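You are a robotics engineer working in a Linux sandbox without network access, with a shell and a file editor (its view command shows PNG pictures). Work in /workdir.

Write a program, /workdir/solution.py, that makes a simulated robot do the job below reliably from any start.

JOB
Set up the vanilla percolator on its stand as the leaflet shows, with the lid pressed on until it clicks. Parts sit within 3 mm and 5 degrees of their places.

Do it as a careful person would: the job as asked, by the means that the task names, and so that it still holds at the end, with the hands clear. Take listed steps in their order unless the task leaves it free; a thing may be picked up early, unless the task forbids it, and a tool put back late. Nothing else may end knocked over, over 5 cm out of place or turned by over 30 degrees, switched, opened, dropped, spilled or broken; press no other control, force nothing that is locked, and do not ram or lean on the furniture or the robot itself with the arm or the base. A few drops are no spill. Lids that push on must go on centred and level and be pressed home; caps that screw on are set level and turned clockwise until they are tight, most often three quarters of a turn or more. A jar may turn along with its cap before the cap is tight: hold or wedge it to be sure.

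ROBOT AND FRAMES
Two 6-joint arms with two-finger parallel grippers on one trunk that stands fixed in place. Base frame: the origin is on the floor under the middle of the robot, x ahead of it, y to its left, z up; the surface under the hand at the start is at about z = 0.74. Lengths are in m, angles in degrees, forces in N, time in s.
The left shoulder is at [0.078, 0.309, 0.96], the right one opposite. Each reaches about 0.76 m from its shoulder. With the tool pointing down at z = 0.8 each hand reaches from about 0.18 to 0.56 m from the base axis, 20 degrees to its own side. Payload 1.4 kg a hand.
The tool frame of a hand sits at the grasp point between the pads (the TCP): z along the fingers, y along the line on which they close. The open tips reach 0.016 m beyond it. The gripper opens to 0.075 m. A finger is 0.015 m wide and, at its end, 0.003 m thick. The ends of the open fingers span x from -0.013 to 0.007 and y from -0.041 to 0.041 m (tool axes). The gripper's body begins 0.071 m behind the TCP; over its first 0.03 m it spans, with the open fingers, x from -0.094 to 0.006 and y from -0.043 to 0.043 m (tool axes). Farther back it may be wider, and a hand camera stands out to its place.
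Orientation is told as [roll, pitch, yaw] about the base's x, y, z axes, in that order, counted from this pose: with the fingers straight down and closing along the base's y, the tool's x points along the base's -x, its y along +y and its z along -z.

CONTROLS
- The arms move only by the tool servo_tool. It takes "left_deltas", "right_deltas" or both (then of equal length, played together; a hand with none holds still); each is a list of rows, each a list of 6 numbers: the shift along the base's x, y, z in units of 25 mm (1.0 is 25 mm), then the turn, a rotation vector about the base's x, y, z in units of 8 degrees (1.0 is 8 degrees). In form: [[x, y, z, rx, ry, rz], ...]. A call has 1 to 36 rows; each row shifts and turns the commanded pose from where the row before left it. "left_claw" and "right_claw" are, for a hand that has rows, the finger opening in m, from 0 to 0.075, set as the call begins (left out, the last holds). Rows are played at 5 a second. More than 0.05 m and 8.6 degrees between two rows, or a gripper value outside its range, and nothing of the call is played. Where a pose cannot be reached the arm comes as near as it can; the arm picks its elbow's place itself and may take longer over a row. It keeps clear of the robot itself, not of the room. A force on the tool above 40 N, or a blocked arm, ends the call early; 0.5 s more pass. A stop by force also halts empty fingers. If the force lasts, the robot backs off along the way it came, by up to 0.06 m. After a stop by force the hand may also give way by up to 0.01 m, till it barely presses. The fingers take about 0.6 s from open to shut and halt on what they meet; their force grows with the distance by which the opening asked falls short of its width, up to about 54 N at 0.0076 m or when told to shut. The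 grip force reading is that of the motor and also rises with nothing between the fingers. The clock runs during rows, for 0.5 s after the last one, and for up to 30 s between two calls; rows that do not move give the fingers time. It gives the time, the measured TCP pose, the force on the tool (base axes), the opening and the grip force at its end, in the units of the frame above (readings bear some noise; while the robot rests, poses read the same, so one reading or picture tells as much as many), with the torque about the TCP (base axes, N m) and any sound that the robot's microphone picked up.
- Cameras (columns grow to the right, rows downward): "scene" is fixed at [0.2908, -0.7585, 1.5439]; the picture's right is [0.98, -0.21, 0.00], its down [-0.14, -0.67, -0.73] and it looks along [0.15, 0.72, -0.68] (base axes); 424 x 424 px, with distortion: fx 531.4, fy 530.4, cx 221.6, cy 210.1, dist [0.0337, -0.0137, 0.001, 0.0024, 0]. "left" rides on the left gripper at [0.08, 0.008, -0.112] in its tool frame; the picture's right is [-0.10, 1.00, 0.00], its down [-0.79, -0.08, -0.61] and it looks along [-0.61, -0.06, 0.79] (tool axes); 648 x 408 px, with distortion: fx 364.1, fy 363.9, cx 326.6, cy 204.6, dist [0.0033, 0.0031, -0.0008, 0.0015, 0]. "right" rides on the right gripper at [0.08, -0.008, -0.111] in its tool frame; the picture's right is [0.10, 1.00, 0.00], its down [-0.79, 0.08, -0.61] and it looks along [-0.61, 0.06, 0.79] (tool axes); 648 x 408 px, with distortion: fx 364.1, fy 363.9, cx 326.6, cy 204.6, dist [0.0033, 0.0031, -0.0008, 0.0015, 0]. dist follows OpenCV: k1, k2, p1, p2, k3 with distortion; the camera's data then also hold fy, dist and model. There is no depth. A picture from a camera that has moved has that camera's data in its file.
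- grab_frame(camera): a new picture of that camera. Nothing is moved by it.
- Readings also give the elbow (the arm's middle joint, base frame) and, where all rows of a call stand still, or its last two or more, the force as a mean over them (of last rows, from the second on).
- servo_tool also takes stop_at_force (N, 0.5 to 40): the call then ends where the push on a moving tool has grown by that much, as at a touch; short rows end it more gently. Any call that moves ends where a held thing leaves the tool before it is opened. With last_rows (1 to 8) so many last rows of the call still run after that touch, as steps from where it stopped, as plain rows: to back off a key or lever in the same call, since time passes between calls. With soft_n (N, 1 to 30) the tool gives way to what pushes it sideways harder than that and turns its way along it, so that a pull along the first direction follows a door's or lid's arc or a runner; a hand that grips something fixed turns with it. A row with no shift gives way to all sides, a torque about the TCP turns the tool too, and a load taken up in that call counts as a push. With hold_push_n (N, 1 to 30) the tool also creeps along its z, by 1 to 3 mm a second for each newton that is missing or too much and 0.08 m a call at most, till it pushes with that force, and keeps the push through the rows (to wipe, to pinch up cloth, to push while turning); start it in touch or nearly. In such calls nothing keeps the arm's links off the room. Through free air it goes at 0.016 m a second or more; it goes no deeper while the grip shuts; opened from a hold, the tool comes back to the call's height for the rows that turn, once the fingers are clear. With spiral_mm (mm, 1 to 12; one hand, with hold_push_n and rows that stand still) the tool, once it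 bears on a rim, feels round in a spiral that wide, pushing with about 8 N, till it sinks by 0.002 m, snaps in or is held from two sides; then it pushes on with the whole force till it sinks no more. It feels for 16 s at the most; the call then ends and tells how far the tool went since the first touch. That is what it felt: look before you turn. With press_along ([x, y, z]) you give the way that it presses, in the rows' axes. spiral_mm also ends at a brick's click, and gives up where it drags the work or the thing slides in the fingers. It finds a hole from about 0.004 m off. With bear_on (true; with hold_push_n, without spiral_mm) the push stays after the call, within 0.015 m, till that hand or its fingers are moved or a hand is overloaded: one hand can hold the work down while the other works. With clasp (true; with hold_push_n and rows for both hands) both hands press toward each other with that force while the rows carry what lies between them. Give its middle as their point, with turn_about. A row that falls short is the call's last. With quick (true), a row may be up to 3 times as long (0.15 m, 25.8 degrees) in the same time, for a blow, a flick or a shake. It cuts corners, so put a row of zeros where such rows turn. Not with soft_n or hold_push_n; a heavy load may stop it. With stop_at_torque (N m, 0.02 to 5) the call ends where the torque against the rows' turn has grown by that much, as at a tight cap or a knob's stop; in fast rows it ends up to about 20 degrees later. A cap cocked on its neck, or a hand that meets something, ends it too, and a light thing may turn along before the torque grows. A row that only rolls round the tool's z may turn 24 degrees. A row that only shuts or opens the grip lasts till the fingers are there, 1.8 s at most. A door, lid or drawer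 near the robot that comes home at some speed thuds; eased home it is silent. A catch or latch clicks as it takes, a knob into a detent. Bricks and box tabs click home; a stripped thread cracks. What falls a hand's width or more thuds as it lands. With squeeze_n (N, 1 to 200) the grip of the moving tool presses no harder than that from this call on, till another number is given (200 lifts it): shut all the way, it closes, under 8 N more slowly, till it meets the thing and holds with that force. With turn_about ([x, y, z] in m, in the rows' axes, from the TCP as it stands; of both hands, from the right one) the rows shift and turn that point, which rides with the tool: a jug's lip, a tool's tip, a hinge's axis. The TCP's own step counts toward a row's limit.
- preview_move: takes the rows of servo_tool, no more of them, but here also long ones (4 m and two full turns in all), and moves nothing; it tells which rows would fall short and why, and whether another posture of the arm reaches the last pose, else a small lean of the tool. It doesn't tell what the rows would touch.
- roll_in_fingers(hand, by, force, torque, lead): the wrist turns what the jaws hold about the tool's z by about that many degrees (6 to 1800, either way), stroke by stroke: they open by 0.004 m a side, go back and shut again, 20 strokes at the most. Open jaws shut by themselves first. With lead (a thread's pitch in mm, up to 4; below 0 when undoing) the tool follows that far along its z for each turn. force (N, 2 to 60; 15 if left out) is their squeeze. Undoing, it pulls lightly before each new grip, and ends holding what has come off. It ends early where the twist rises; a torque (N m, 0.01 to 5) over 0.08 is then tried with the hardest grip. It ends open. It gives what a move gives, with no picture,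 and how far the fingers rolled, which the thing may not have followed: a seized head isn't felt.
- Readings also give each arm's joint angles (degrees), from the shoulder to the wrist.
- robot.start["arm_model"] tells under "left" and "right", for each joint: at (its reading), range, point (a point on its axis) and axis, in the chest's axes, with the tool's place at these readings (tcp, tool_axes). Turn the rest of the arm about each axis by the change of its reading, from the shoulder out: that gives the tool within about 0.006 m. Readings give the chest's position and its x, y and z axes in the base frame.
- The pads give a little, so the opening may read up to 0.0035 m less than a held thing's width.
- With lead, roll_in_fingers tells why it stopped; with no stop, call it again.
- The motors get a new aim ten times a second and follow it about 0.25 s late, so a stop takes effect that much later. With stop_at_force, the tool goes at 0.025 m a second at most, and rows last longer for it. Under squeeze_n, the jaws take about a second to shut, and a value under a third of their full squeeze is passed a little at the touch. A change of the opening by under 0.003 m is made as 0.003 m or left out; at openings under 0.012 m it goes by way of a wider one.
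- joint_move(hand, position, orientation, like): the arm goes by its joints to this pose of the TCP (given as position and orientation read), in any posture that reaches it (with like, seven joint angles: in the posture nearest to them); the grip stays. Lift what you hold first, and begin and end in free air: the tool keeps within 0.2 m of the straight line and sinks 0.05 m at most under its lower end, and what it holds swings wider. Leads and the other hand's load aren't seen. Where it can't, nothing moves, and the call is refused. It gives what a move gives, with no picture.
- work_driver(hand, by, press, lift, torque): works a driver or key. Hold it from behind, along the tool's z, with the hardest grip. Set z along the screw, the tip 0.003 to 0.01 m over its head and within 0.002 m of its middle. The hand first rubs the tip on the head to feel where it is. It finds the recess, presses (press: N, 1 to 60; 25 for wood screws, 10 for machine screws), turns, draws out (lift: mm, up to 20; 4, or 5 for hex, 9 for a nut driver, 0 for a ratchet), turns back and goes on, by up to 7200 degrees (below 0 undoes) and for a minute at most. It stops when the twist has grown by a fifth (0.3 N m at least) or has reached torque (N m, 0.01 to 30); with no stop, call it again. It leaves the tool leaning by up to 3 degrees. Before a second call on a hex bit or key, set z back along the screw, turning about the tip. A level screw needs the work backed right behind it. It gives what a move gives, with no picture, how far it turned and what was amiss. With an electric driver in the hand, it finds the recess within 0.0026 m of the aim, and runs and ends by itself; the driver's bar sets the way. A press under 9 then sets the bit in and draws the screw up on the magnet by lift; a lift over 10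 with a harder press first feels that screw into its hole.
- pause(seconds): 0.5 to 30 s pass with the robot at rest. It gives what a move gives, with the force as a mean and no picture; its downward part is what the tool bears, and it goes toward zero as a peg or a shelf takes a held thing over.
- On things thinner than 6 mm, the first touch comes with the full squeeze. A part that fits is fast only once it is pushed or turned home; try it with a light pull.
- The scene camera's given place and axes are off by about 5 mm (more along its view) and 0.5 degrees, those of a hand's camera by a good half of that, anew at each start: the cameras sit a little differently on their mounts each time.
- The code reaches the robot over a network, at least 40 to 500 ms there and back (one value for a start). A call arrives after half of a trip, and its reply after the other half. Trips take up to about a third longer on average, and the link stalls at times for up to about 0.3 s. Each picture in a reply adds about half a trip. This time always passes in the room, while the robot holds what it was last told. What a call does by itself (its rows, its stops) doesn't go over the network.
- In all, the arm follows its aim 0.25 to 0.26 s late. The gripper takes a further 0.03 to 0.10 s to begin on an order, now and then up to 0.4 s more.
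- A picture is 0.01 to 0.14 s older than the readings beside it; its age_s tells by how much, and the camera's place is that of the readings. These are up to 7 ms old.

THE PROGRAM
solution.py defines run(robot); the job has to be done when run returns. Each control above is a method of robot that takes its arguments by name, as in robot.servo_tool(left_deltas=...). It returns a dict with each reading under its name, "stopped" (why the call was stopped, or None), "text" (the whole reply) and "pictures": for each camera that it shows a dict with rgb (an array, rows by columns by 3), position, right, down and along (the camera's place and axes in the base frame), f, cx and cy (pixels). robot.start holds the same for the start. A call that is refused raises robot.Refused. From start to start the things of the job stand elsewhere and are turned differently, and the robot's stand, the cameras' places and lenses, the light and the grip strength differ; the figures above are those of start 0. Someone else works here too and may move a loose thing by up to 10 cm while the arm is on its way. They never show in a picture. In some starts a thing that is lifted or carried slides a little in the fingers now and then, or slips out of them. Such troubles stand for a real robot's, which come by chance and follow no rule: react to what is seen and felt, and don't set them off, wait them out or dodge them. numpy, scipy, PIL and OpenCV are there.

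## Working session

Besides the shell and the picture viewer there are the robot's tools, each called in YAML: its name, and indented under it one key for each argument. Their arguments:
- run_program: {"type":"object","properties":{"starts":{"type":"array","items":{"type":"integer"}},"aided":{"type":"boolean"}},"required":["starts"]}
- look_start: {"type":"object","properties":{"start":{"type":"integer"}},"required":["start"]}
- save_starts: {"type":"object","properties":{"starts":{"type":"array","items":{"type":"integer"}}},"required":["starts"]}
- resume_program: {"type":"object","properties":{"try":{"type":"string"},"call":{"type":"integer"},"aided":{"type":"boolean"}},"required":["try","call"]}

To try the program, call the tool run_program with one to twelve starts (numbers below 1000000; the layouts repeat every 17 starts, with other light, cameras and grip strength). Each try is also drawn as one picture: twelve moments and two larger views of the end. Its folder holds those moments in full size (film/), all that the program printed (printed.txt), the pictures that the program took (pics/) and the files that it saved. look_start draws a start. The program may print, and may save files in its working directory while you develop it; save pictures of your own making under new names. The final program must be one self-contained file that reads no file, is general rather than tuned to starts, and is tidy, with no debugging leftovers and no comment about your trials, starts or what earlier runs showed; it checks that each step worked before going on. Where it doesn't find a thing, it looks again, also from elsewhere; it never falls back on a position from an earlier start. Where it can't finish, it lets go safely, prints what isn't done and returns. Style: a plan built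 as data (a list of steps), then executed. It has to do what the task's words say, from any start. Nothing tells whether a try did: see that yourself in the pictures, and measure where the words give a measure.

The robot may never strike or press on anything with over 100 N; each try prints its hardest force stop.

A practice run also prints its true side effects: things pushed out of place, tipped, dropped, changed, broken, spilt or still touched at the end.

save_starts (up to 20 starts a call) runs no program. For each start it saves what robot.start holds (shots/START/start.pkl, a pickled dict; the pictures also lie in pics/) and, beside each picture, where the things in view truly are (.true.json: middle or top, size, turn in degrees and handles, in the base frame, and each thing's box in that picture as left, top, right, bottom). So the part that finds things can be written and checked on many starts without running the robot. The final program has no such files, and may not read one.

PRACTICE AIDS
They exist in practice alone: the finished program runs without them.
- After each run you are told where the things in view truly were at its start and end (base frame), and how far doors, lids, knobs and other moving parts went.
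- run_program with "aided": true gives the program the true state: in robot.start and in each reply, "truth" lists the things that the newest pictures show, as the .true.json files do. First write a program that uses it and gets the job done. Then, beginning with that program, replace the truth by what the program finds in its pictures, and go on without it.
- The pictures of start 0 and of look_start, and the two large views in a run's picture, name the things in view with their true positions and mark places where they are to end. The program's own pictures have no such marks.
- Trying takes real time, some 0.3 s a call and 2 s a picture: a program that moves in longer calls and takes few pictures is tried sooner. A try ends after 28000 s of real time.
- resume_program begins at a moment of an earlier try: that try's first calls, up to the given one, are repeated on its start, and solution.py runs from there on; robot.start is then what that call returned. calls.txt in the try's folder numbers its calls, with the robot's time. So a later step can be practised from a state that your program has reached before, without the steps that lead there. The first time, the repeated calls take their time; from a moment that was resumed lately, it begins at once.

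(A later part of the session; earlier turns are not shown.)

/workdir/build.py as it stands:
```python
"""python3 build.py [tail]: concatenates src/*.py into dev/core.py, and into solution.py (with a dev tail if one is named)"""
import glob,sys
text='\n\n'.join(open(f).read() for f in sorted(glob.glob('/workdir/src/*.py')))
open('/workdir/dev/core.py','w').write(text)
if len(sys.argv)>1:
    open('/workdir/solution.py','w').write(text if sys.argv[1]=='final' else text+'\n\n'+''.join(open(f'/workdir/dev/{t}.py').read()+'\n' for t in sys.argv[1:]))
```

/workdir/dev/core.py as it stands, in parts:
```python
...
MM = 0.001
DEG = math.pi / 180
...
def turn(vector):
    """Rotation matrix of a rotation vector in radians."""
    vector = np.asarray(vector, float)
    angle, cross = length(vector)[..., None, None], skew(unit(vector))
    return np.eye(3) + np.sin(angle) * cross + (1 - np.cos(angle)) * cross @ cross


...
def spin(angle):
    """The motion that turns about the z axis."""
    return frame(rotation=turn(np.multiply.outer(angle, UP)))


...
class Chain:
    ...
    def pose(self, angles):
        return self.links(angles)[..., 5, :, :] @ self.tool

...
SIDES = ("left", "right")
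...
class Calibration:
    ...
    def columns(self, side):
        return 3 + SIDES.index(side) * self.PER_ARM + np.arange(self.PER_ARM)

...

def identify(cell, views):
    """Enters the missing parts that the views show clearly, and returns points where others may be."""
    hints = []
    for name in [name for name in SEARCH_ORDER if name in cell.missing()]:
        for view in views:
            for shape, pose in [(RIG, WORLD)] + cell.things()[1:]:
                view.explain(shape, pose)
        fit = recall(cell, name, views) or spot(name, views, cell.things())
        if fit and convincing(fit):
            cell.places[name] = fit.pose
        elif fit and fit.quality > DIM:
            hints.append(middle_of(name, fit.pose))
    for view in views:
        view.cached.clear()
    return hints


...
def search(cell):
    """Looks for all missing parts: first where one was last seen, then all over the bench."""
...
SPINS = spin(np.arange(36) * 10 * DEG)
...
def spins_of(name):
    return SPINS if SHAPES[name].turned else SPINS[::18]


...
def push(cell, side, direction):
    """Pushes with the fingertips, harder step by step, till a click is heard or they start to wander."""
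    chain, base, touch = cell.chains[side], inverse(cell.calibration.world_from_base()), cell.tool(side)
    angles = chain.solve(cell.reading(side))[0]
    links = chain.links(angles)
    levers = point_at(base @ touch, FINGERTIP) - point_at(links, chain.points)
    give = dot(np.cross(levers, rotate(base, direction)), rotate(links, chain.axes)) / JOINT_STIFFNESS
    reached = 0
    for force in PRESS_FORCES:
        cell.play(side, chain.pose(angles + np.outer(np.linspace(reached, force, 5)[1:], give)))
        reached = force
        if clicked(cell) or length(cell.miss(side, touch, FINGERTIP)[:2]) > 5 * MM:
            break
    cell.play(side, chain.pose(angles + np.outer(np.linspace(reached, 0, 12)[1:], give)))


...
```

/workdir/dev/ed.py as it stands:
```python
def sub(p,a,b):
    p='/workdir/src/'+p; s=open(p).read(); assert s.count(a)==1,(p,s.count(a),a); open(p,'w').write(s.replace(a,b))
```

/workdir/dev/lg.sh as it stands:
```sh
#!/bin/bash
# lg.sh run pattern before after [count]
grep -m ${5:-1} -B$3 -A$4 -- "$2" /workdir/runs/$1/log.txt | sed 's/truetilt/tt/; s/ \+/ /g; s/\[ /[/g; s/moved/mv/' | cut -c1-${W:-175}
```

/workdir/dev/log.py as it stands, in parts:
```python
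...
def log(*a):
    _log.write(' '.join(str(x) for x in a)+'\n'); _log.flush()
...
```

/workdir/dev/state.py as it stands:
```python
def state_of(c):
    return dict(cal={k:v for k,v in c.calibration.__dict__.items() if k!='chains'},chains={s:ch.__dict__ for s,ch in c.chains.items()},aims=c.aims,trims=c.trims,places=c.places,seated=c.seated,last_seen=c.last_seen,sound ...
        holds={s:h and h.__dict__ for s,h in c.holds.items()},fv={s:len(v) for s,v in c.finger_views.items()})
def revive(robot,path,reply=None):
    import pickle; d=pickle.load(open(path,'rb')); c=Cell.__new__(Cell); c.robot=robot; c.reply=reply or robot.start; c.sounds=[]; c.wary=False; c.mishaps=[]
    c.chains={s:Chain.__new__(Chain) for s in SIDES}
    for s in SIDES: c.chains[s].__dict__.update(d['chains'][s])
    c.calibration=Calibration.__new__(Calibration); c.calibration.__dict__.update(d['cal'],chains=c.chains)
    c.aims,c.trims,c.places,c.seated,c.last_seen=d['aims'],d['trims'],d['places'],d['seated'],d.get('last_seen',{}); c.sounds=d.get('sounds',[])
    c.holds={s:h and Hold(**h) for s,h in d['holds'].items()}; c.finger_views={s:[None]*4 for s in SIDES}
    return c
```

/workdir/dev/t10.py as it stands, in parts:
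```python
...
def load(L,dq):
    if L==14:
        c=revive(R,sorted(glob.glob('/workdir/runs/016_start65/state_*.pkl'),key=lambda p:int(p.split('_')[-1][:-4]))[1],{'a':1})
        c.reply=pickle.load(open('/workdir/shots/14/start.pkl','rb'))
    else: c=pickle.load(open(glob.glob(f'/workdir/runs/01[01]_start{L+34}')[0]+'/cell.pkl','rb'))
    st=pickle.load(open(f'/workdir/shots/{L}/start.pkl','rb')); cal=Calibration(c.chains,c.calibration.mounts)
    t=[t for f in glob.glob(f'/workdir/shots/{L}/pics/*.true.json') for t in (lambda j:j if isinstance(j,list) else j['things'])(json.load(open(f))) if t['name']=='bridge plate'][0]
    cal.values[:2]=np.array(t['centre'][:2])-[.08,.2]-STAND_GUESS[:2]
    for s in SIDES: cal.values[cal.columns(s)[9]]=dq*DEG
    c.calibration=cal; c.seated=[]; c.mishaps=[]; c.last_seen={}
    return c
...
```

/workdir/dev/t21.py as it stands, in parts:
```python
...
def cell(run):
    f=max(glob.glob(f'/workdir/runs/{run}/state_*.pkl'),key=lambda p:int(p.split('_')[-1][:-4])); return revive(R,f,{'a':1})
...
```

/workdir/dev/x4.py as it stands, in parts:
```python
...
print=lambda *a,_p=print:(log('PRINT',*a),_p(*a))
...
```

```bash
cd /workdir && cat dev/rec.py && for s in 86 87 88 89 90 91 92 95 96 99; do echo "== $s"; grep -E "sight_rest (sieve|basket|disc)|run (sieve|basket|disc)" runs/022_start$s/log.txt | awk '{k[$3]=$0} END{for(n in k) print k[n]}' | sed 's/truetilt/tt/; s/ \+/ /g; s/\[ /[/g; s/moved.*deg//' | cut -c1-130; done
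```

```text
import pickle,time,sys,traceback
class Recorder:
    "logs every reply, so that a try can be replayed offline"
    def __init__(s,robot):
        s.r=robot; s.start=robot.start; s.Refused=robot.Refused; s.f=open('rec.pkl','wb'); s.put('start',{},robot.start); s.n=0; s.truth={}; s.note(robot.start)
    def put(s,name,k,r): pickle.dump((name,k,r),s.f); s.f.flush()
    def note(s,r):
        for t in r.get('truth') or []: s.truth[t['name']]=dict(t,call=s.n)
    def __getattr__(s,name):
        def call(**k):
            s.n+=1; r=getattr(s.r,name)(**k); s.put(name,k,r); s.note(r); return r
        return call
== 86
 #196 sight_rest sieve q0.66 m[28 26]/[39 34] [0.2 -0.2 100.2] tilt 0.7  ERR [-0.3 -0.1 0.3] tt 0
 #235 sight_rest basket q0.70 m[64 59]/[84 82] [0.2 0.6 104.4] tilt 0.3  ERR [0.1 -0.6 0.3] tt 0
 #266 sight_rest disc q0.84 m[85 88]/[98 98] [-0.2 -0.6 168.3] tilt 0.3  ERR [-0.3 -0.5 0.3] tt 0
== 87
 #176 sight_rest sieve q0.71 m[31 28]/[39 34] [-1.1 -1.2 100.3] tilt 0.6  ERR [-0.7 -0.2 0.4] tt 0
 #228 sight_rest basket q0.80 m[84 52]/[94 67] [0.5 -1.3 104.4] tilt 0.6  ERR [-0.6 -0.0 0.4] tt 0
 #256 sight_rest disc q0.83 m[84 85]/[98 95] [-0.6 -0.8 168.3] tilt 0.5  ERR [0.3 0.1 0.3] tt 0
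== 88
 #175 sight_rest sieve q0.57 m[30 18]/[40 34] [1.1 -0.8 100.5] tilt 0.8  ERR [0.5 0.1 0.6] tt 0
 #216 sight_rest basket q0.65 m[64 51]/[84 83] [-0.5 0.1 104.8] tilt 0.2  ERR [-1.4 -1.0 0.7] tt 0
 #248 sight_rest disc q0.77 m[75 77]/[93 95] [-0.7 0.6 168.1] tilt 0.1  ERR [-0.7 -0.4 0.1] tt 0
== 89
 #170 sight_rest sieve q0.61 m[29 21]/[39 33] [0.9 0.4 100.4] tilt 0.4  ERR [0.2 0.3 0.5] tt 0
 #237 sight_rest basket q0.67 m[22 55]/[24 81] [-0.1 1.6 103.9] tilt 0.2  ERR [-0.1 -0.4 -0.2] tt 0
 #268 sight_rest disc q0.77 m[81 79]/[98 98] [0.3 1.5 168.3] tilt 0.3  ERR [-0.7 0.5 0.3] tt 0
== 90
 #173 sight_rest sieve q0.63 m[25 27]/[37 35] [1.1 0.4 100.0] tilt 0.9  ERR [-0.1 0.8 0.1] tt 0
 #222 sight_rest basket q0.61 m[61 46]/[83 82] [0.7 -1.7 104.0] tilt 1.3  ERR [-0.8 -1.2 -0.1] tt 0
 #249 sight_rest disc q0.81 m[76 88]/[94 98] [0.7 -0.6 167.9] tilt 0.6  ERR [-0.3 -0.6 -0.0] tt 0
== 91
 #167 sight_rest sieve q0.68 m[31 26]/[39 35] [1.6 -1.3 100.3] tilt 0.3  ERR [0.4 -0.4 0.4] tt 0
 #205 sight_rest basket q0.72 m[63 62]/[83 82] [1.1 -0.3 104.4] tilt 0.3  ERR [-0.1 -0.4 0.3] tt 0
 #238 sight_rest disc q0.85 m[83 92]/[97 98] [0.8 1.1 168.3] tilt 0.2  ERR [-0.2 0.1 0.3] tt 0
== 92
 #155 sight_rest sieve q0.68 m[32 26]/[41 35] [-0.3 -0.3 100.1] tilt 0.1  ERR [-0.4 -0.3 0.2] tt 0
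 #195 sight_rest basket q0.74 m[68 62]/[84 82] [-0.8 0.4 104.1] tilt 0.5  ERR [-0.0 0.2 0.1] tt 0
 #226 sight_rest disc q0.86 m[85 91]/[98 98] [-0.0 0.4 168.0] tilt 0.2  ERR [-0.1 0.4 0.0] tt 0
== 95
 #220 sight_rest sieve q0.69 m[32 26]/[39 35] [1.0 2.1 100.0] tilt 0.6  ERR [0.6 0.0 0.1] tt 0
 #261 sight_rest basket q0.66 m[59 57]/[83 82] [-0.0 1.7 104.5] tilt 0.9  ERR [-0.5 -0.2 0.4] tt 0
 #291 sight_rest disc q0.82 m[80 87]/[97 97] [-0.3 2.4 168.2] tilt 0.2  ERR [-0.3 0.4 0.2] tt 0
== 96
 #158 sight_rest sieve q0.66 m[33 24]/[43 34] [1.2 -1.6 100.1] tilt 0.5  ERR [0.1 -0.3 0.2] tt 0
 #193 sight_rest basket q0.66 m[66 51]/[84 83] [1.9 -0.2 103.9] tilt 0.5  ERR [0.6 -0.1 -0.2] tt 0
 #223 sight_rest disc q0.79 m[85 78]/[98 98] [0.5 -0.1 168.1] tilt 0.2  ERR [-0.4 -0.1 0.2] tt 0
== 99
 #253 sight_rest sieve q0.70 m[32 26]/[39 34] [0.8 -2.5 100.4] tilt 0.5  ERR [-0.0 -0.2 0.5] tt 0
 #318 sight_rest basket q0.73 m[21 64]/[24 83] [1.2 -2.2 104.4] tilt 0.8  ERR [0.8 -0.3 0.3] tt 0
 #347 sight_rest disc q0.84 m[85 85]/[97 95] [0.2 -2.0 168.3] tilt 0.4  ERR [0.2 1.0 0.4] tt 0
```

```bash
cd /workdir && W=150 dev/lg.sh 022_start89 "===== press" 0 34
```

```text
===== press the lid till it clicks
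#305 t574 l travel n21 [-208.2 420.1 213.1] lag [4.3 -0.5 1.0] F [0.6, -0.3, 0.7] w75.0 
#306 t576 r travel n8 [-11.1 -7.9 234.3] lag [0.5 -3.3 4.8] F [-2.1, -0.5, -1.5] w28.2 
#307 t577 r press_lid n2 [-11.1 -7.9 234.4] lag [0.6 -3.3 4.9] F [-1.2, -0.4, -1.4] w28.2 
#308 t579 r settle n3 [-11.3 -5.2 228.5] lag [0.8 -3.3 4.1] F [-8.2, -4.5, -2.4] w28.2 
#309 t580 r press_lid n5 [-9.2 -5.1 210.3] lag [2.9 -3.2 2.8] F [3.1, 1.7, 1.7] w28.2 
#310 t582 r settle n3 [-11.5 -5.6 211.6] lag [2.6 -4.2 2.1] F [-1.3, -0.9, 0.1] w28.2 
#311 t584 r press_lid n5 [-11.3 -5.1 209.8] lag [2.8 -3.7 8.2] F [2.3, 0.4, 3.5] w28.4 
-- push
#312 t585 r push n4 [-10.2 -7.5 209.8] lag [2.5 -1.3 14.1] F [1.4, 0.6, 3.7] w28.2 
#313 t587 r push n4 [-9.0 -7.7 209.1] lag [5.5 -0.1 27.4] F [-6.6, -2.1, 4.3] w28.2 
#314 t588 r push n4 [-8.6 -7.8 208.3] lag [8.1 1.2 40.4] F [-4.0, -1.2, 9.6] w28.2 
#315 t590 r push n4 [-5.9 -7.9 207.6] lag [13.4 2.8 53.4] F [-2.4, -1.4, 13.4] w28.2 
#316 t592 r push n11 [-9.4 -8.4 210.5] lag [1.8 -3.2 0.7] F [1.5, 0.5, 0.0] w28.2 
#317 t594 r press_lid n4 [-11.0 -8.5 235.8] lag [0.6 -3.8 3.3] F [-3.0, -0.4, -2.0] w28.2 
#318 t598 r travel n18 [-209.4 -242.1 214.0] lag [2.3 -2.4 2.0] F [1.6, -0.2, 0.2] w28.2 
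#319 t603 l travel n20 [-111.5 90.2 227.2] lag [0.2 2.5 2.3] F [-0.4, 1.5, 0.1] w75.0 
#321 t608 l travel n20 [-209.1 420.1 213.1] lag [3.3 -0.4 1.1] F [0.7, 0.1, 0.3] w75.0 
#322 t612 r travel n13 [-125.7 -53.7 222.8] lag [1.1 -3.8 2.6] F [1.1, -0.3, 1.0] w74.8 
 #323 sight_rest lid q0.77 m[96 100]/[121 122] [1.2 0.8 147.2] tilt 0.8 mv [1.0 -0.1 -0.1] 0.4deg ERR [-0.2 -0.3 -0.2] tt 0
TROUBLE the lid has not clicked
PRINT Trying to press the lid till it clicks: the lid has not clicked.
===== press the lid till it clicks
#324 t616 r travel n10 [-9.6 -8.2 232.4] lag [1.3 -3.3 3.0] F [7.4, 4.7, 3.4] w27.0 
#325 t617 r press_lid n2 [-9.6 -8.0 231.9] lag [1.3 -3.1 2.5] F [-0.2, 1.1, 0.1] w27.0 
#326 t618 r settle n3 [-11.1 -6.5 228.3] lag [0.9 -4.3 1.6] F [1.6, -0.1, 1.2] w27.0 
#327 t620 r press_lid n5 [-10.5 -6.0 210.4] lag [1.5 -3.8 0.7] F [3.1, 0.9, 3.3] w27.2 
#328 t622 r press_lid n5 [-10.1 -6.2 210.0] lag [2.0 -4.1 8.2] F [3.3, 1.1, 4.3] w27.0 
-- push
#329 t623 r push n4 [-9.3 -8.4 209.9] lag [2.1 -1.0 14.0] F [-0.3, 0.2, 3.7] w27.0 
#330 t624 r push n4 [-7.5 -7.8 209.1] lag [5.7 0.9 27.2] F [-4.8, -2.6, 4.9] w27.0 
#331 t626 r push n4 [-6.7 -8.2 208.6] lag [8.7 1.9 40.6] F [-3.7, -1.3, 9.5] w27.0 
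#332 t628 r push n4 [-7.5 -8.4 207.5] lag [10.5 3.4 53.3] F [-6.8, -3.0, 11.7] w27.0 
#333 t629 r push n4 [-6.7 -8.7 206.4] lag [14.3 4.9 65.9] F [-5.5, -2.6, 16.4] w27.0 heard: snap
#334 t632 r push n11 [-8.6 -8.4 209.7] lag [1.4 -2.0 -0.3] F [-2.4, -0.4, -0.8] w27.0 
```

```bash
cd /workdir && cat > dev/t33.py <<'E'
import glob,re,sys,numpy as np
for f in sorted(sum((glob.glob(f'/workdir/runs/{p}*/log.txt') for p in sys.argv[1:]),[])):
    L=open(f).read().splitlines()
    for i,l in enumerate(L):
        if l=='-- push':
            P=lambda l:np.array(re.search(r'n\d+ \[(.*?)\]',l).group(1).split(),float)
            p0=P(L[i-1]); o=[]
            for m in L[i+1:]:
                if ' push n4' not in m: break
                d=P(m)-p0; o.append('%.0f,%.0f%s'%(d[0],d[1],'*' if 'heard' in m else '')); F=re.search(r'F \[(.*?)\]',m).group(1).split(',')[2]
            print(f.split('/')[-2],L[i-1].split()[2],len(o)*4,'Fz',F,' '.join(o))
E
python3 dev/t33.py 020 022; W=165 dev/lg.sh 022_start95 "===== hang" 0 400 | grep -E "TROUBLE|^--|move|sight|heard|grip|RELAY|identify" | head -42
```

```text
020_start69 r 12 Fz  9.6 -1,-0 -1,-0 -1,-0*
020_start70 l 16 Fz  14.1 -0,-0 -1,-0 -1,-1 -1,0*
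020_start71 r 12 Fz  9.7 0,0 1,-0 1,-1*
020_start72 r 16 Fz  14.6 2,-1 2,-0 4,0 3,1*
020_start77 r 12 Fz  8.2 0,0 0,-1 -0,-0*
020_start78 r 16 Fz  12.3 -0,-1 0,-2 1,0 1,-2*
020_start81 r 16 Fz  12.1 -2,0 -2,0 -3,-0 -3,2*
020_start82 r 16 Fz  15.1 0,0 0,0 0,-1 -0,1*
022_start86 r 16 Fz  11.3 -1,1 -1,0 -1,0 -1,1*
022_start87 l 16 Fz  14.3 1,2 0,1 0,0 0,1*
022_start88 r 12 Fz  9.3 -1,1 -1,0 -1,1*
022_start89 r 16 Fz  13.4 1,-2 2,-3 3,-3 5,-3
022_start89 r 20 Fz  16.4 1,-2 3,-2 3,-2 3,-2 3,-2*
022_start90 l 20 Fz  19.2 0,1 0,2 -0,-1 -1,1 -1,1*
022_start91 r 12 Fz  11.9 -0,0 -0,-0 -0,0*
022_start92 r 20 Fz  18.1 -0,-1 -0,-1 -0,-1 -1,-1 -1,-1*
022_start95 r 16 Fz  14.1 1,-1 3,-0 3,0 3,-1*
022_start96 r 16 Fz  11.8 0,-1 -0,0 -1,-1 -0,-0*
022_start99 r 16 Fz  14.5 1,0 1,1 1,1 1,-0*
move body left a75 cost 1.7
-- take
 #103 sight_rest body q0.55 m[114]/[198] [-84.8 354.8 15.4] tilt 85.1 mv [-0.1 0.9 0.1] 0.7deg ERR [0.3 1.2 0.2] tt 86
 #105 sight_rest body q0.51 m[105]/[197] [-84.4 354.7 16.9] tilt 87.0 mv [0.5 -0.1 1.5] 1.9deg ERR [0.6 1.2 0.3] tt 86
 #108 sight_rest body q0.50 m[102]/[193] [-84.2 353.9 17.0] tilt 86.8 mv [0.2 -0.8 0.1] 0.1deg ERR [0.8 0.5 0.5] tt 86
#110 t239 l grip n4 [-83.2 401.1 26.1] lag [2.0 -0.7 2.2] F [-0.3, -0.1, 0.5] w53.6 
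 #112 sight_load body q0.59 m[113]/[182] [-86.9 353.6 45.8] tilt 86.7 mv [1.2 -0.6 -1.1] 1.3deg ERR [1.1 0.1 0.4] tt 86
TROUBLE the body slipped out of the fingers
identify 2 missing [] hints [] {'basket': '[-96.6 -257.4 0.5] tilt 0.5', 'disc': '[111.5 -133.4 -0.3] tilt 0.6', 'lid': '[109.1 -280.0 -0.3] tilt 0.7', 'sieve': '[-8
move body left a90 cost 2.0
-- take
 #119 sight_rest body q0.56 m[116]/[197] [-29.9 316.7 12.4] tilt 82.9 mv [0.9 0.9 -2.6] 2.5deg ERR [0.1 0.8 -1.1] tt 86
 #121 sight_rest body q0.49 m[99]/[193] [-29.3 317.1 11.5] tilt 82.5 mv [0.6 0.3 -0.9] 0.5deg ERR [0.6 1.2 -1.7] tt 86
 #124 sight_rest body q0.47 m[94]/[188] [-29.1 317.0 13.4] tilt 84.4 mv [0.0 -0.4 2.2] 2.0deg ERR [0.8 1.4 -1.2] tt 86
#126 t273 l grip n4 [12.0 350.6 24.6] lag [0.5 -0.6 2.4] F [-0.2, -0.6, 0.7] w50.8 
 #128 sight_load body q0.43 m[75]/[166] [-33.4 320.7 40.2] tilt 90.3 mv [0.8 2.4 3.5] 6.8deg ERR [2.2 0.5 -3.0] tt 87
-- set_down
 #131 sight_load body q0.62 m[107]/[163] [-103.2 160.1 39.7] tilt 78.8 mv [1.2 -0.4 -3.0] 7.5deg ERR [-0.4 0.4 0.4] tt 79
#135 t296 l grip n4 [-53.0 159.7 33.3] lag [0.1 0.4 -0.4] F [1.0, -0.7, -0.5] w64.7 
 #137 sight_rest body q0.67 m[138]/[195] [-104.1 157.2 24.4] tilt 86.6 mv [-0.9 -2.7 0.6] 0.6deg ERR [0.4 1.0 0.0] tt 86
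TROUBLE the body needs a new grip
PRINT Trying to hang the body in the plate: the body needs a new grip.
move body left a90 cost 2.0
-- take
 #139 sight_rest body q0.67 m[139]/[199] [-104.5 157.0 24.0] tilt 86.1 mv [-0.3 -0.2 -0.4] 0.6deg ERR [0.0 0.7 0.0] tt 86
 #141 sight_rest body q0.67 m[137]/[194] [-104.7 157.3 24.7] tilt 86.7 mv [-0.2 0.2 0.7] 0.6deg ERR [-0.2 0.8 0.2] tt 86
 #144 sight_rest body q0.65 m[128]/[188] [-104.6 157.0 24.4] tilt 86.5 mv [-0.0 -0.2 0.0] 0.1deg ERR [-0.1 0.7 0.1] tt 86
#147 t316 l grip n4 [-51.4 157.8 33.7] lag [0.2 1.0 1.3] F [0.8, -1.3, 1.1] w51.2 
TROUBLE the body slipped out of the fingers
identify 2 missing [] hints [] {'basket': '[-96.6 -257.4 0.5] tilt 0.5', 'disc': '[111.5 -133.4 -0.3] tilt 0.6', 'lid': '[109.1 -280.0 -0.3] tilt 0.7', 'sieve': '[-8
move body left a90 cost 3.5
-- take
 #154 sight_rest body q0.68 m[142]/[198] [-104.6 153.7 23.9] tilt 86.0 mv [-0.1 0.2 0.3] 0.1deg ERR [-0.1 0.2 0.0] tt 86
 #156 sight_rest body q0.68 m[139]/[193] [-104.1 153.7 24.5] tilt 86.7 mv [0.5 0.0 0.5] 0.7deg ERR [0.4 0.4 0.0] tt 86
 #160 sight_rest body q0.64 m[129]/[192] [-104.8 153.7 24.4] tilt 86.6 mv [-0.6 -0.0 0.3] 0.2deg ERR [-0.3 0.2 0.1] tt 86
#162 t347 l grip n4 [-52.0 154.0 33.8] lag [0.5 0.5 -0.2] F [-2.1, 2.9, -0.4] w52.1 
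 #164 sight_load body q0.59 m[108]/[171] [-108.8 156.0 48.5] tilt 89.3 mv [0.1 0.3 0.5] 1.5deg ERR [-0.2 0.5 0.1] tt 89
 #170 sight_load body q0.66 m[103 160]/[171 217] [-2.6 0.2 111.8] tilt 0.9 mv [-1.6 -0.4 1.4] 0.0deg ERR [0.7 1.6 -1.6] tt 1
 #177 sight_load body q0.66 m[92 140]/[139 205] [-0.9 -1.9 79.6] tilt 0.4 mv [-1.0 -1.4 0.4] 0.3deg ERR [0.4 0.1 -0.8] tt 0
#185 t393 l grip n4 [-4.0 2.3 121.5] lag [-1.3 -0.3 -6.2] F [0.7, 1.4, 0.3] w65.7 
 #188 sight_rest body q0.68 m[104 154]/[146 220] [-0.4 1.4 65.6] tilt 0.4 mv [-0.2 0.3 -0.1] 0.7deg ERR [-0.1 0.3 -0.8] tt 0
move sieve right a38 cost 0.0
```

```bash
cd /workdir && W=150 dev/lg.sh 022_start95 "slipped out" 5 0 4 | grep -v PRINT; for r in 022_start87 022_start99 021_start99; do echo == $r; W=150 dev/lg.sh $r "TROUBLE.*slipped out" 4 0 1; done
```

```text
 #108 sight_rest body q0.50 m[102]/[193] [-84.2 353.9 17.0] tilt 86.8 mv [0.2 -0.8 0.1] 0.1deg ERR [0.8 0.5 0.5] tt 86
#109 t236 l take n3 [-83.6 403.1 26.9] lag [1.6 1.3 2.9] F [0.0, 0.4, 1.1] w74.7 
#110 t239 l grip n4 [-83.2 401.1 26.1] lag [2.0 -0.7 2.2] F [-0.3, -0.1, 0.5] w53.6 
#111 t242 l take n10 body [-88.1 354.2 46.8] tilt 86.8 lag [-2.0 0.9 -5.5] F [0.0, -0.6, -2.3] w53.6 
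 #112 sight_load body q0.59 m[113]/[182] [-86.9 353.6 45.8] tilt 86.7 mv [1.2 -0.6 -1.1] 1.3deg ERR [1.1 0.1 0.4] tt 86
TROUBLE the body slipped out of the fingers
#113 t245 l travel n69 [-129.6 409.2 113.7] lag [0.0 0.0 0.0] F [-0.8, -0.6, 0.2] w33.7 STOP stopped in row 7 (left hand): the held thing left the too
--
#143 t309 l settle n3 [-50.3 159.1 47.6] lag [0.9 0.3 0.8] F [6.3, -2.7, -1.0] w74.7 
 #144 sight_rest body q0.65 m[128]/[188] [-104.6 157.0 24.4] tilt 86.5 mv [-0.0 -0.2 0.0] 0.1deg ERR [-0.1 0.7 0.1] tt 86
#145 t312 l take n3 [-48.7 157.7 36.6] lag [1.8 1.1 3.1] F [-0.1, 0.9, -0.2] w74.7 
#146 t313 l settle n3 [-49.6 158.5 35.2] lag [2.1 1.7 2.7] F [0.7, 1.3, -0.2] w74.7 
#147 t316 l grip n4 [-51.4 157.8 33.7] lag [0.2 1.0 1.3] F [0.8, -1.3, 1.1] w51.2 
TROUBLE the body slipped out of the fingers
#148 t319 l take n10 [-53.3 159.8 65.2] lag [0.0 0.0 0.0] F [4.3, -3.4, -0.6] w27.7 STOP stopped in row 10 (left hand): the held thing left the tool; 
== 022_start87
#136 t247 l settle n3 [-118.8 -92.5 89.6] lag [-1.7 1.8 1.1] F [-0.8, 0.6, 0.0] w23.9 
 #137 sight_rest sieve q0.81 m[79]/[87] [-108.9 -102.2 -0.1] tilt 0.2 mv [0.3 -0.2 -0.2] 0.2deg ERR [0.1 -0.3 -0.0] tt 0
#138 t248 l take n3 [-113.2 -98.0 78.9] lag [-1.9 2.1 1.1] F [-1.4, 2.1, 0.8] w23.9 
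#139 t250 l grip n4 [-111.7 -98.9 79.4] lag [-0.4 1.2 1.7] F [-3.6, 2.4, -0.3] w11.0 
TROUBLE the sieve slipped out of the fingers
== 022_start99
#209 t371 r settle n3 [-104.9 31.4 88.9] lag [-0.7 2.2 1.4] F [-2.4, -0.2, -2.6] w25.0 
 #210 sight_rest sieve q0.66 m[62]/[83] [-93.2 37.9 -0.3] tilt 0.4 mv [-0.1 -0.1 0.0] 0.3deg ERR [0.1 0.0 -0.2] tt 0
#211 t373 r take n3 [-97.4 34.4 78.9] lag [-0.5 1.8 2.0] F [-1.2, -0.2, 1.2] w25.0 
#212 t375 r grip n4 [-95.7 35.2 79.3] lag [1.1 2.6 2.5] F [-0.2, 0.7, -0.4] w11.0 
TROUBLE the sieve slipped out of the fingers
== 021_start99
 #69 sight_rest plate q0.88 m[150]/[160] [80.2 200.6 7.3] tilt 0.1 mv [-0.0 -0.1 0.1] 0.0deg ERR [0.2 0.6 0.4] tt 0
#70 t145 l take n3 [76.5 206.2 24.6] lag [-0.0 1.5 5.8] F [2.2, -0.4, 0.8] w75.0 
#71 t146 l settle n3 [76.5 205.9 21.6] lag [-0.6 0.5 4.9] F [-2.7, 0.4, 0.5] w75.0 
#72 t148 l grip n4 [77.0 206.4 18.4] lag [-0.1 1.0 1.7] F [-2.1, 0.6, 0.4] w53.8 
TROUBLE the plate slipped out of the fingers
```

```bash
cd /workdir && export OMP_NUM_THREADS=1 OPENBLAS_NUM_THREADS=1 && cat dev/ed.py && cp -r src /tmp/src_022 && cd dev && python3 - <<'E'
from ed import sub
sub('k_run','FINGERTIP)[:2]) > 5 * MM:','FINGERTIP)[:2]) > 7 * MM:')
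sub('i_plan','else SPINS[::18]','else SPINS[:1]')
sub('h_search','''            cell.places[name] = fit.pose
        elif fit and''','''            cell.places[name] = least_turned(fit.pose)
        elif fit and''')
sub('h_search','''def identify(cell, views):''','''def least_turned(pose):
    """A part looks the same after half a turn. Of the two poses, this is the one nearer to how it will sit."""
    return pose @ spin(math.pi * (pose[0, 0] < 0))


def identify(cell, views):''')
s=open('t10.py').read()
s=s.replace("c.calibration=cal;","c.places['plate']=least_turned(c.places['plate']); c.calibration=cal;")
open('t10.py','w').write(s)
E
cd .. && python3 build.py && cd dev && (SHOW=plate python3 t10.py 3 14 5 3 6 10 12 2 1 | cut -c1-170 > /tmp/a & SHOW=plate python3 t10.py -3 14 5 3 6 10 12 2 1 | cut -c1-170 >/tmp/b; wait; cat /tmp/a /tmp/b)
```

```text
def sub(p,a,b):
    p='/workdir/src/'+p; s=open(p).read(); assert s.count(a)==1,(p,s.count(a),a); open(p,'w').write(s.replace(a,b))
14 pla l a52 h11 k0 c3.0 | RELAY bod l a38 h56 k0 c0.5 to [-50. 245.  46.] [0. 0. 1.] | bas r a82 h57 k0 c3.4 | press r 22 4s
5 pla l a52 h11 k0 c2.3 | RELAY dis l a52 h18 k0 c3.3 to [-180.    0.   -2.] [-0.  0.  1.] | press l 32 2s
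3 pla l a45 h12 k0 c1.2 | press r 20 3s
6 pla l a45 h12 k0 c1.2 | press r 20 3s
10 pla l a45 h12 k0 c1.2 | press r 20 3s
12 pla l a45 h12 k0 c1.2 | press r 20 3s
2 pla l a30 h14 k0 c1.2 | bas r a-75 h59 k0 c5.8 | press l 24 4s
1 pla l a38 h13 k0 c1.2 | RELAY dis r a30 h21 k0 c1.1 to [-180.    0.   -2.] [-0.  0.  1.] | press r 20 3s
14 RELAY pla l a52 h15 k8 c5.4 to [-180.   80.   -3.] [-0.  0.  1.] | RELAY bod l a38 h56 k0 c0.5 to [-50. 245.  46.] [0. 0. 1.] | bas r a82 h57 k0 c3.4 | dis r a52 h18 k
5 pla l a52 h15 k8 c2.8 | RELAY disc NONE | press l 36 2s
3 pla l a45 h12 k0 c2.6 | press r 20 3s
6 pla l a52 h11 k0 c1.5 | press r 20 3s
10 pla l a52 h11 k0 c1.5 | press r 20 2s
12 pla l a52 h11 k0 c1.5 | press r 20 2s
2 pla l a38 h13 k0 c1.4 | bas r a-75 h59 k0 c6.0 | press l 28 4s
1 pla l a45 h16 k0 c1.4 | RELAY dis r a38 h20 k0 c1.3 to [-180.   -0.   -2.] [ 0. -0.  1.] | press r 20 3sTraceback (most recent call last):
  File "<stdin>", line 2, in <module>
  File "/workdir/dev/ed.py", line 2, in sub
    p='/workdir/src/'+p; s=open(p).read(); assert s.count(a)==1,(p,s.count(a),a); open(p,'w').write(s.replace(a,b))
                           ~~~~^^^
FileNotFoundError: [Errno 2] No such file or directory: '/workdir/src/k_run'
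```

```bash
cd /workdir/dev && export OMP_NUM_THREADS=1 OPENBLAS_NUM_THREADS=1 && python3 - <<'E'
from ed import sub
sub('k_run.py','FINGERTIP)[:2]) > 5 * MM:','FINGERTIP)[:2]) > 7 * MM:')
sub('i_plan.py','else SPINS[::18]','else SPINS[:1]')
sub('h_search.py','''            cell.places[name] = fit.pose
        elif fit and''','''            cell.places[name] = least_turned(fit.pose)
        elif fit and''')
sub('h_search.py','''def identify(cell, views):''','''def least_turned(pose):
    """A part looks the same after half a turn. Of the two poses, this is the one nearer to how it will sit."""
    return pose @ spin(math.pi * (pose[0, 0] < 0))


def identify(cell, views):''')
s=open('t10.py').read()
s=s.replace("c.calibration=cal;","c.places['plate']=least_turned(c.places['plate']); c.calibration=cal;")
open('t10.py','w').write(s)
E
cd .. && python3 build.py && cd dev && (SHOW=plate python3 t10.py 3 14 5 3 2 | cut -c1-100 > /tmp/a & SHOW=plate python3 t10.py -3 14 5 3 2 | cut -c1-100 >/tmp/b; wait; cat /tmp/a /tmp/b; for d in -1 -5; do SHOW=plate python3 t10.py $d 14 | cut -c1-200; done)
```

```text
14 pla l a52 h11 k0 c3.0 | RELAY bod l a38 h56 k0 c0.5 to [-50. 245.  46.] [0. 0. 1.] | bas r a82 h5
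5 pla l a52 h11 k0 c2.3 | RELAY dis l a52 h18 k0 c3.3 to [-180.    0.   -2.] [-0.  0.  1.] | press l
3 pla l a45 h12 k0 c1.2 | press r 20 2s
2 pla l a30 h14 k0 c1.2 | bas r a-75 h59 k0 c5.8 | press l 24 3s
14 RELAY pla l a52 h15 k8 c5.5 to [-180.  120.   -3.] [0. 0. 1.] | RELAY bod l a38 h56 k0 c0.5 to [-
5 pla l a52 h15 k8 c2.8 | RELAY disc NONE | press l 36 2s
3 pla l a45 h12 k0 c2.6 | press r 20 2s
2 pla l a38 h13 k0 c1.4 | bas r a-75 h59 k0 c6.0 | press l 28 3s
14 RELAY pla l a52 h15 k0 c5.1 to [-180.  120.   -3.] [0. 0. 1.] | RELAY bod l a38 h56 k0 c0.5 to [-50. 245.  46.] [0. 0. 1.] | bas r a82 h57 k0 c3.4 | press r 24 4s
14 RELAY pla l a52 h15 k8 c6.0 to [-180.  120.   -3.] [0. 0. 1.] | RELAY bod l a38 h56 k0 c0.5 to [-50. 245.  46.] [0. 0. 1.] | bas r a82 h57 k0 c3.5 | dis r a52 h18 k0 c3.0 | press r 28 4s
```

```bash
cd /workdir && cat > dev/x5.py <<'E'
_br=best_relay; _cnt=[0]
def best_relay(cell,a,b):
    _cnt[0]+=1
    log('natural',bool(_br(cell,a,b)),'dq4',[round(cell.calibration.values[cell.calibration.columns(s)[9]]/DEG,1) for s in SIDES])
    return None if _cnt[0]==1 else _br(cell,a,b)
PLAN=PLAN[:2]
E
python3 build.py state rec log x4 x5
```

```text
(no output)
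```

run_program:
  starts: [107,124,141,158]
  aided: true

```text
start 107: the program ran to its end; ended at 67 s after 27 calls; force stops 0; side effects: none; picture: runs/023_start107/film.png
truly, at the start (base frame, m): receiving beaker middle [0.478, 0.172, 0.776], turned 41.0 degrees; bridge plate middle [0.64, 0.21, 0.76], turned -90.0 degrees; percolator body middle [0.473, 0.284, 0.793], turned -157.0 degrees; stemmed sieve middle [0.457, -0.133, 0.789], turned -42.0 degrees; vanilla basket middle [0.462, -0.263, 0.78], turned 95.0 degrees; spreader disc middle [0.7, 0.021, 0.754], turned 150.0 degrees; percolator lid middle [0.569, -0.295, 0.776], turned -33.0 degrees; tape dispenser middle [0.35, -0.55, 0.936], turned 90.0 degrees; stapler arm middle [0.56, -0.559, 0.941], turned to -0.0 degrees (shut 0.0, open 9.0); stapler middle [0.56, -0.56, 0.916], turned 80.0 degrees; packing slip middle [0.42, -0.82, 0.9], turned 90.0 degrees; cheesecloth middle [0.63, 0.509, 0.768], its own corners [[0.614, 0.49, 0.749], [0.573, 0.401, 0.744], [0.606, 0.573, 0.77], [0.67, 0.657, 0.741]], 21% lying open
truly, at the end (base frame, m): receiving beaker middle [0.478, 0.172, 0.776], turned 41.0 degrees; bridge plate middle [0.64, 0.21, 0.76], turned -90.0 degrees; percolator body middle [0.473, 0.284, 0.793], turned -157.0 degrees; stemmed sieve middle [0.457, -0.133, 0.789], turned -42.0 degrees; vanilla basket middle [0.462, -0.263, 0.78], turned 95.0 degrees; spreader disc middle [0.7, 0.021, 0.754], turned 150.0 degrees; percolator lid middle [0.569, -0.295, 0.776], turned -33.0 degrees; tape dispenser middle [0.35, -0.55, 0.936], turned 90.0 degrees; stapler middle [0.56, -0.56, 0.916], turned 80.0 degrees; stapler arm middle [0.56, -0.559, 0.941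], turned to -0.0 degrees (shut 0.0, open 9.0); cheesecloth middle [0.63, 0.509, 0.768], its own corners [[0.614, 0.49, 0.749], [0.573, 0.401, 0.744], [0.606, 0.573, 0.77], [0.67, 0.657, 0.741]], 21% lying open; percolator stand middle [0.56, 0.01, 0.799], turned -90.0 degrees
truly, parts that move: stapler arm turns from 0 (shut) to 9 (open) degrees: -0 at the start, -0 to -0 on the way, -0 at the end
DONE [] 71 19

start 124: the program ran to its end; ended at 95 s after 35 calls; force stops 0; side effects: none; picture: runs/023_start124/film.png
truly, at the start (base frame, m): receiving beaker middle [0.478, 0.172, 0.776], turned 41.0 degrees; bridge plate middle [0.64, 0.21, 0.76], turned -90.0 degrees; percolator body middle [0.473, 0.284, 0.793], turned -157.0 degrees; stemmed sieve middle [0.457, -0.133, 0.789], turned -42.0 degrees; vanilla basket middle [0.462, -0.263, 0.78], turned 95.0 degrees; spreader disc middle [0.7, 0.021, 0.754], turned 150.0 degrees; percolator lid middle [0.569, -0.295, 0.776], turned -33.0 degrees; tape dispenser middle [0.35, -0.55, 0.936], turned 90.0 degrees; stapler arm middle [0.56, -0.559, 0.941], turned to -0.0 degrees (shut 0.0, open 9.0); stapler middle [0.56, -0.56, 0.916], turned 80.0 degrees; packing slip middle [0.42, -0.82, 0.9], turned 90.0 degrees; cheesecloth middle [0.63, 0.509, 0.768], its own corners [[0.614, 0.49, 0.749], [0.573, 0.401, 0.744], [0.606, 0.573, 0.77], [0.67, 0.657, 0.741]], 21% lying open
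truly, at the end (base frame, m): receiving beaker middle [0.478, 0.172, 0.776], turned 41.0 degrees; bridge plate middle [0.64, 0.21, 0.76], turned -90.0 degrees; percolator body middle [0.473, 0.284, 0.793], turned -157.0 degrees; stemmed sieve middle [0.457, -0.133, 0.789], turned -42.0 degrees; vanilla basket middle [0.462, -0.263, 0.78], turned 95.0 degrees; spreader disc middle [0.669, 0.094, 0.754], turned 152.0 degrees; percolator lid middle [0.569, -0.295, 0.776], turned -33.0 degrees; tape dispenser middle [0.35, -0.55, 0.936], turned 90.0 degrees; stapler middle [0.56, -0.56, 0.916], turned 80.0 degrees; stapler arm middle [0.56, -0.559, 0.941], turned to -0.0 degrees (shut 0.0, open 9.0); cheesecloth middle [0.63, 0.509, 0.768], its own corners [[0.614, 0.49, 0.749], [0.573, 0.401, 0.744], [0.606, 0.573, 0.77], [0.67, 0.657, 0.741]], 21% lying open; percolator stand middle [0.56, 0.01, 0.799], turned -90.0 degrees
truly, parts that move: stapler arm turns from 0 (shut) to 9 (open) degrees: -0 at the start, -0 to -0 on the way, -0 at the end
Trying to bring hidden parts forward: the disc is not where it was.
DONE [] 95 24

start 141: the program ran to its end; ended at 65 s after 27 calls; force stops 0; side effects: none; picture: runs/023_start141/film.png
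truly, at the start (base frame, m): receiving beaker middle [0.478, 0.172, 0.776], turned 41.0 degrees; bridge plate middle [0.64, 0.21, 0.76], turned -90.0 degrees; percolator body middle [0.473, 0.284, 0.793], turned -157.0 degrees; stemmed sieve middle [0.457, -0.133, 0.789], turned -42.0 degrees; vanilla basket middle [0.462, -0.263, 0.78], turned 95.0 degrees; spreader disc middle [0.7, 0.021, 0.754], turned 150.0 degrees; percolator lid middle [0.569, -0.295, 0.776], turned -33.0 degrees; tape dispenser middle [0.35, -0.55, 0.936], turned 90.0 degrees; stapler arm middle [0.56, -0.559, 0.941], turned to -0.0 degrees (shut 0.0, open 9.0); stapler middle [0.56, -0.56, 0.916], turned 80.0 degrees; packing slip middle [0.42, -0.82, 0.9], turned 90.0 degrees; cheesecloth middle [0.63, 0.509, 0.768], its own corners [[0.614, 0.49, 0.749], [0.573, 0.401, 0.744], [0.606, 0.573, 0.77], [0.67, 0.657, 0.741]], 21% lying open
truly, at the end (base frame, m): receiving beaker middle [0.478, 0.172, 0.776], turned 41.0 degrees; bridge plate middle [0.64, 0.21, 0.76], turned -90.0 degrees; percolator body middle [0.473, 0.284, 0.793], turned -157.0 degrees; stemmed sieve middle [0.457, -0.133, 0.789], turned -42.0 degrees; vanilla basket middle [0.462, -0.263, 0.78], turned 95.0 degrees; spreader disc middle [0.7, 0.021, 0.754], turned 150.0 degrees; percolator lid middle [0.569, -0.295, 0.776], turned -33.0 degrees; tape dispenser middle [0.35, -0.55, 0.936], turned 90.0 degrees; stapler middle [0.56, -0.56, 0.916], turned 80.0 degrees; stapler arm middle [0.56, -0.559, 0.941], turned to -0.0 degrees (shut 0.0, open 9.0); cheesecloth middle [0.63, 0.509, 0.768], its own corners [[0.614, 0.49, 0.749], [0.573, 0.401, 0.744], [0.606, 0.573, 0.77], [0.67, 0.657, 0.741]], 21% lying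 open; percolator stand middle [0.56, 0.01, 0.799], turned -90.0 degrees
truly, parts that move: stapler arm turns from 0 (shut) to 9 (open) degrees: -0 at the start, -0 to -0 on the way, -0 at the end
DONE [] 69 18

start 158: the program ran to its end; ended at 101 s after 34 calls; force stops 0; side effects: none; picture: runs/023_start158/film.png
truly, at the start (base frame, m): receiving beaker middle [0.478, 0.172, 0.776], turned 41.0 degrees; bridge plate middle [0.64, 0.21, 0.76], turned -90.0 degrees; percolator body middle [0.473, 0.284, 0.793], turned -157.0 degrees; stemmed sieve middle [0.457, -0.133, 0.789], turned -42.0 degrees; vanilla basket middle [0.462, -0.263, 0.78], turned 95.0 degrees; spreader disc middle [0.7, 0.021, 0.754], turned 150.0 degrees; percolator lid middle [0.569, -0.295, 0.776], turned -33.0 degrees; tape dispenser middle [0.35, -0.55, 0.936], turned 90.0 degrees; stapler arm middle [0.56, -0.559, 0.941], turned to -0.0 degrees (shut 0.0, open 9.0); stapler middle [0.56, -0.56, 0.916], turned 80.0 degrees; packing slip middle [0.42, -0.82, 0.9], turned 90.0 degrees; cheesecloth middle [0.63, 0.509, 0.768], its own corners [[0.614, 0.49, 0.749], [0.573, 0.401, 0.744], [0.606, 0.573, 0.77], [0.67, 0.657, 0.741]], 21% lying open
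truly, at the end (base frame, m): receiving beaker middle [0.478, 0.172, 0.776], turned 41.0 degrees; bridge plate middle [0.64, 0.21, 0.76], turned -90.0 degrees; percolator body middle [0.473, 0.284, 0.793], turned -157.0 degrees; stemmed sieve middle [0.457, -0.133, 0.789], turned -42.0 degrees; vanilla basket middle [0.462, -0.263, 0.78], turned 95.0 degrees; spreader disc middle [0.667, 0.091, 0.754], turned 148.0 degrees; percolator lid middle [0.569, -0.295, 0.776], turned -33.0 degrees; tape dispenser middle [0.35, -0.55, 0.936], turned 90.0 degrees; stapler middle [0.56, -0.56, 0.916], turned 80.0 degrees; stapler arm middle [0.56, -0.559, 0.941], turned to -0.0 degrees (shut 0.0, open 9.0); cheesecloth middle [0.63, 0.509, 0.768], its own corners [[0.614, 0.49, 0.749], [0.573, 0.401, 0.744], [0.606, 0.573, 0.77], [0.67, 0.657, 0.741]], 21% lying open
truly, parts that move: stapler arm turns from 0 (shut) to 9 (open) degrees: -0 at the start, -0 to -0 on the way, -0 at the end
Trying to bring hidden parts forward: the disc is not where it was.
DONE [] 99 24
```

```bash
cd /workdir && for s in 107 141 124 158; do echo "== $s"; W=160 dev/lg.sh 023_start$s "===== bring" 0 22 | grep -v "identify\|PRINT"; done
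```

```text
== 107
===== bring hidden parts forward
#27 t66 l travel n20 [-255.4 315.6 212.6] lag [0.7 -0.6 0.5] F [1.3, -0.2, -0.6] w75.0 
== 141
===== bring hidden parts forward
#27 t65 l travel n20 [-255.9 314.3 212.2] lag [-0.1 -1.4 0.1] F [1.4, -0.4, 0.1] w75.1 
== 124
===== bring hidden parts forward
RELAY disc left cost 2.5 to [-180.0 0.0 -8.0] tilt 0.0
natural True dq4 [np.float64(3.2), np.float64(0.8)]
-- drag_disc
#27 t71 l grip n4 [-11.6 99.5 147.0] lag [-0.8 2.4 0.3] F [-1.9, 1.6, -1.2] w0.0 
#28 t77 l travel n27 [131.5 14.5 61.8] lag [0.7 -0.6 6.9] F [-7.9, 1.7, 2.4] w0.0 
#29 t78 l settle n3 [130.4 14.9 52.1] lag [0.1 -0.7 4.1] F [6.8, -2.7, -0.7] w0.0 
 #30 sight_rest disc q0.06 m[7]/[108] [140.7 10.7 -0.0] tilt 0.4 mv [0.2 -0.1 0.1] 0.9deg ERR [31.7 -73.3 0.0] tt 0
TROUBLE the disc is not where it was
#31 t85 l travel n28 [-6.6 64.4 146.5] lag [0.6 0.5 -3.7] F [3.1, -0.8, 0.6] w74.9 
#33 t88 l travel n8 [29.7 120.2 152.7] lag [0.6 -1.1 2.6] F [5.1, -2.2, 0.9] w74.9 
 #34 recall disc q0.23 m[29 20]/[100 101] [157.5 18.1 14.0] tilt 4.2 mv [17.0 7.3 14.1] 4.7deg ERR [48.8 -66.2 14.0] tt 0
===== bring hidden parts forward
#35 t94 l travel n20 [-257.3 313.8 211.8] lag [0.9 -2.0 -0.2] F [0.4, -0.4, 0.7] w74.9 
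== 158
===== bring hidden parts forward
RELAY disc left cost 2.6 to [-180.0 0.0 -8.0] tilt 0.0
natural True dq4 [np.float64(3.2), np.float64(0.8)]
-- drag_disc
#27 t77 l grip n4 [-7.0 97.8 150.2] lag [-0.6 0.5 2.3] F [-0.7, 0.5, 0.1] w0.0 
#28 t82 l travel n22 [130.5 16.2 58.1] lag [-0.4 -0.7 3.8] F [-2.7, 0.2, 1.1] w0.0 
 #29 sight_rest disc q0.16 m[18]/[103] [151.4 3.0 9.7] tilt 4.4 mv [10.9 -7.8 9.8] 4.3deg ERR [44.0 -77.7 9.7] tt 0
TROUBLE the disc is not where it was
#30 t90 l travel n29 [38.9 46.7 120.9] lag [-0.7 1.1 -0.2] F [-3.5, 2.1, -0.9] w75.0 
#32 t94 l travel n8 [32.7 118.2 148.0] lag [-0.3 -1.7 -4.6] F [2.9, -0.6, 1.4] w75.0 
 #33 recall disc q0.25 m[33 21]/[100 101] [149.4 10.4 21.0] tilt 13.5 mv [8.9 -0.4 21.1] 13.6deg ERR [43.4 -69.7 20.8] tt 0
 #33 recall disc q0.37 m[22]/[50] [-9.3 -9.2 151.6] tilt 4.5 mv [-9.3 -9.2 -15.8] 4.5deg ERR [-116.4 -90.6 151.6] tt 0
===== bring hidden parts forward
#34 t101 l travel n20 [-255.9 314.6 213.9] lag [1.9 -1.8 1.9] F [0.7, 0.2, 0.7] w75.0 
```

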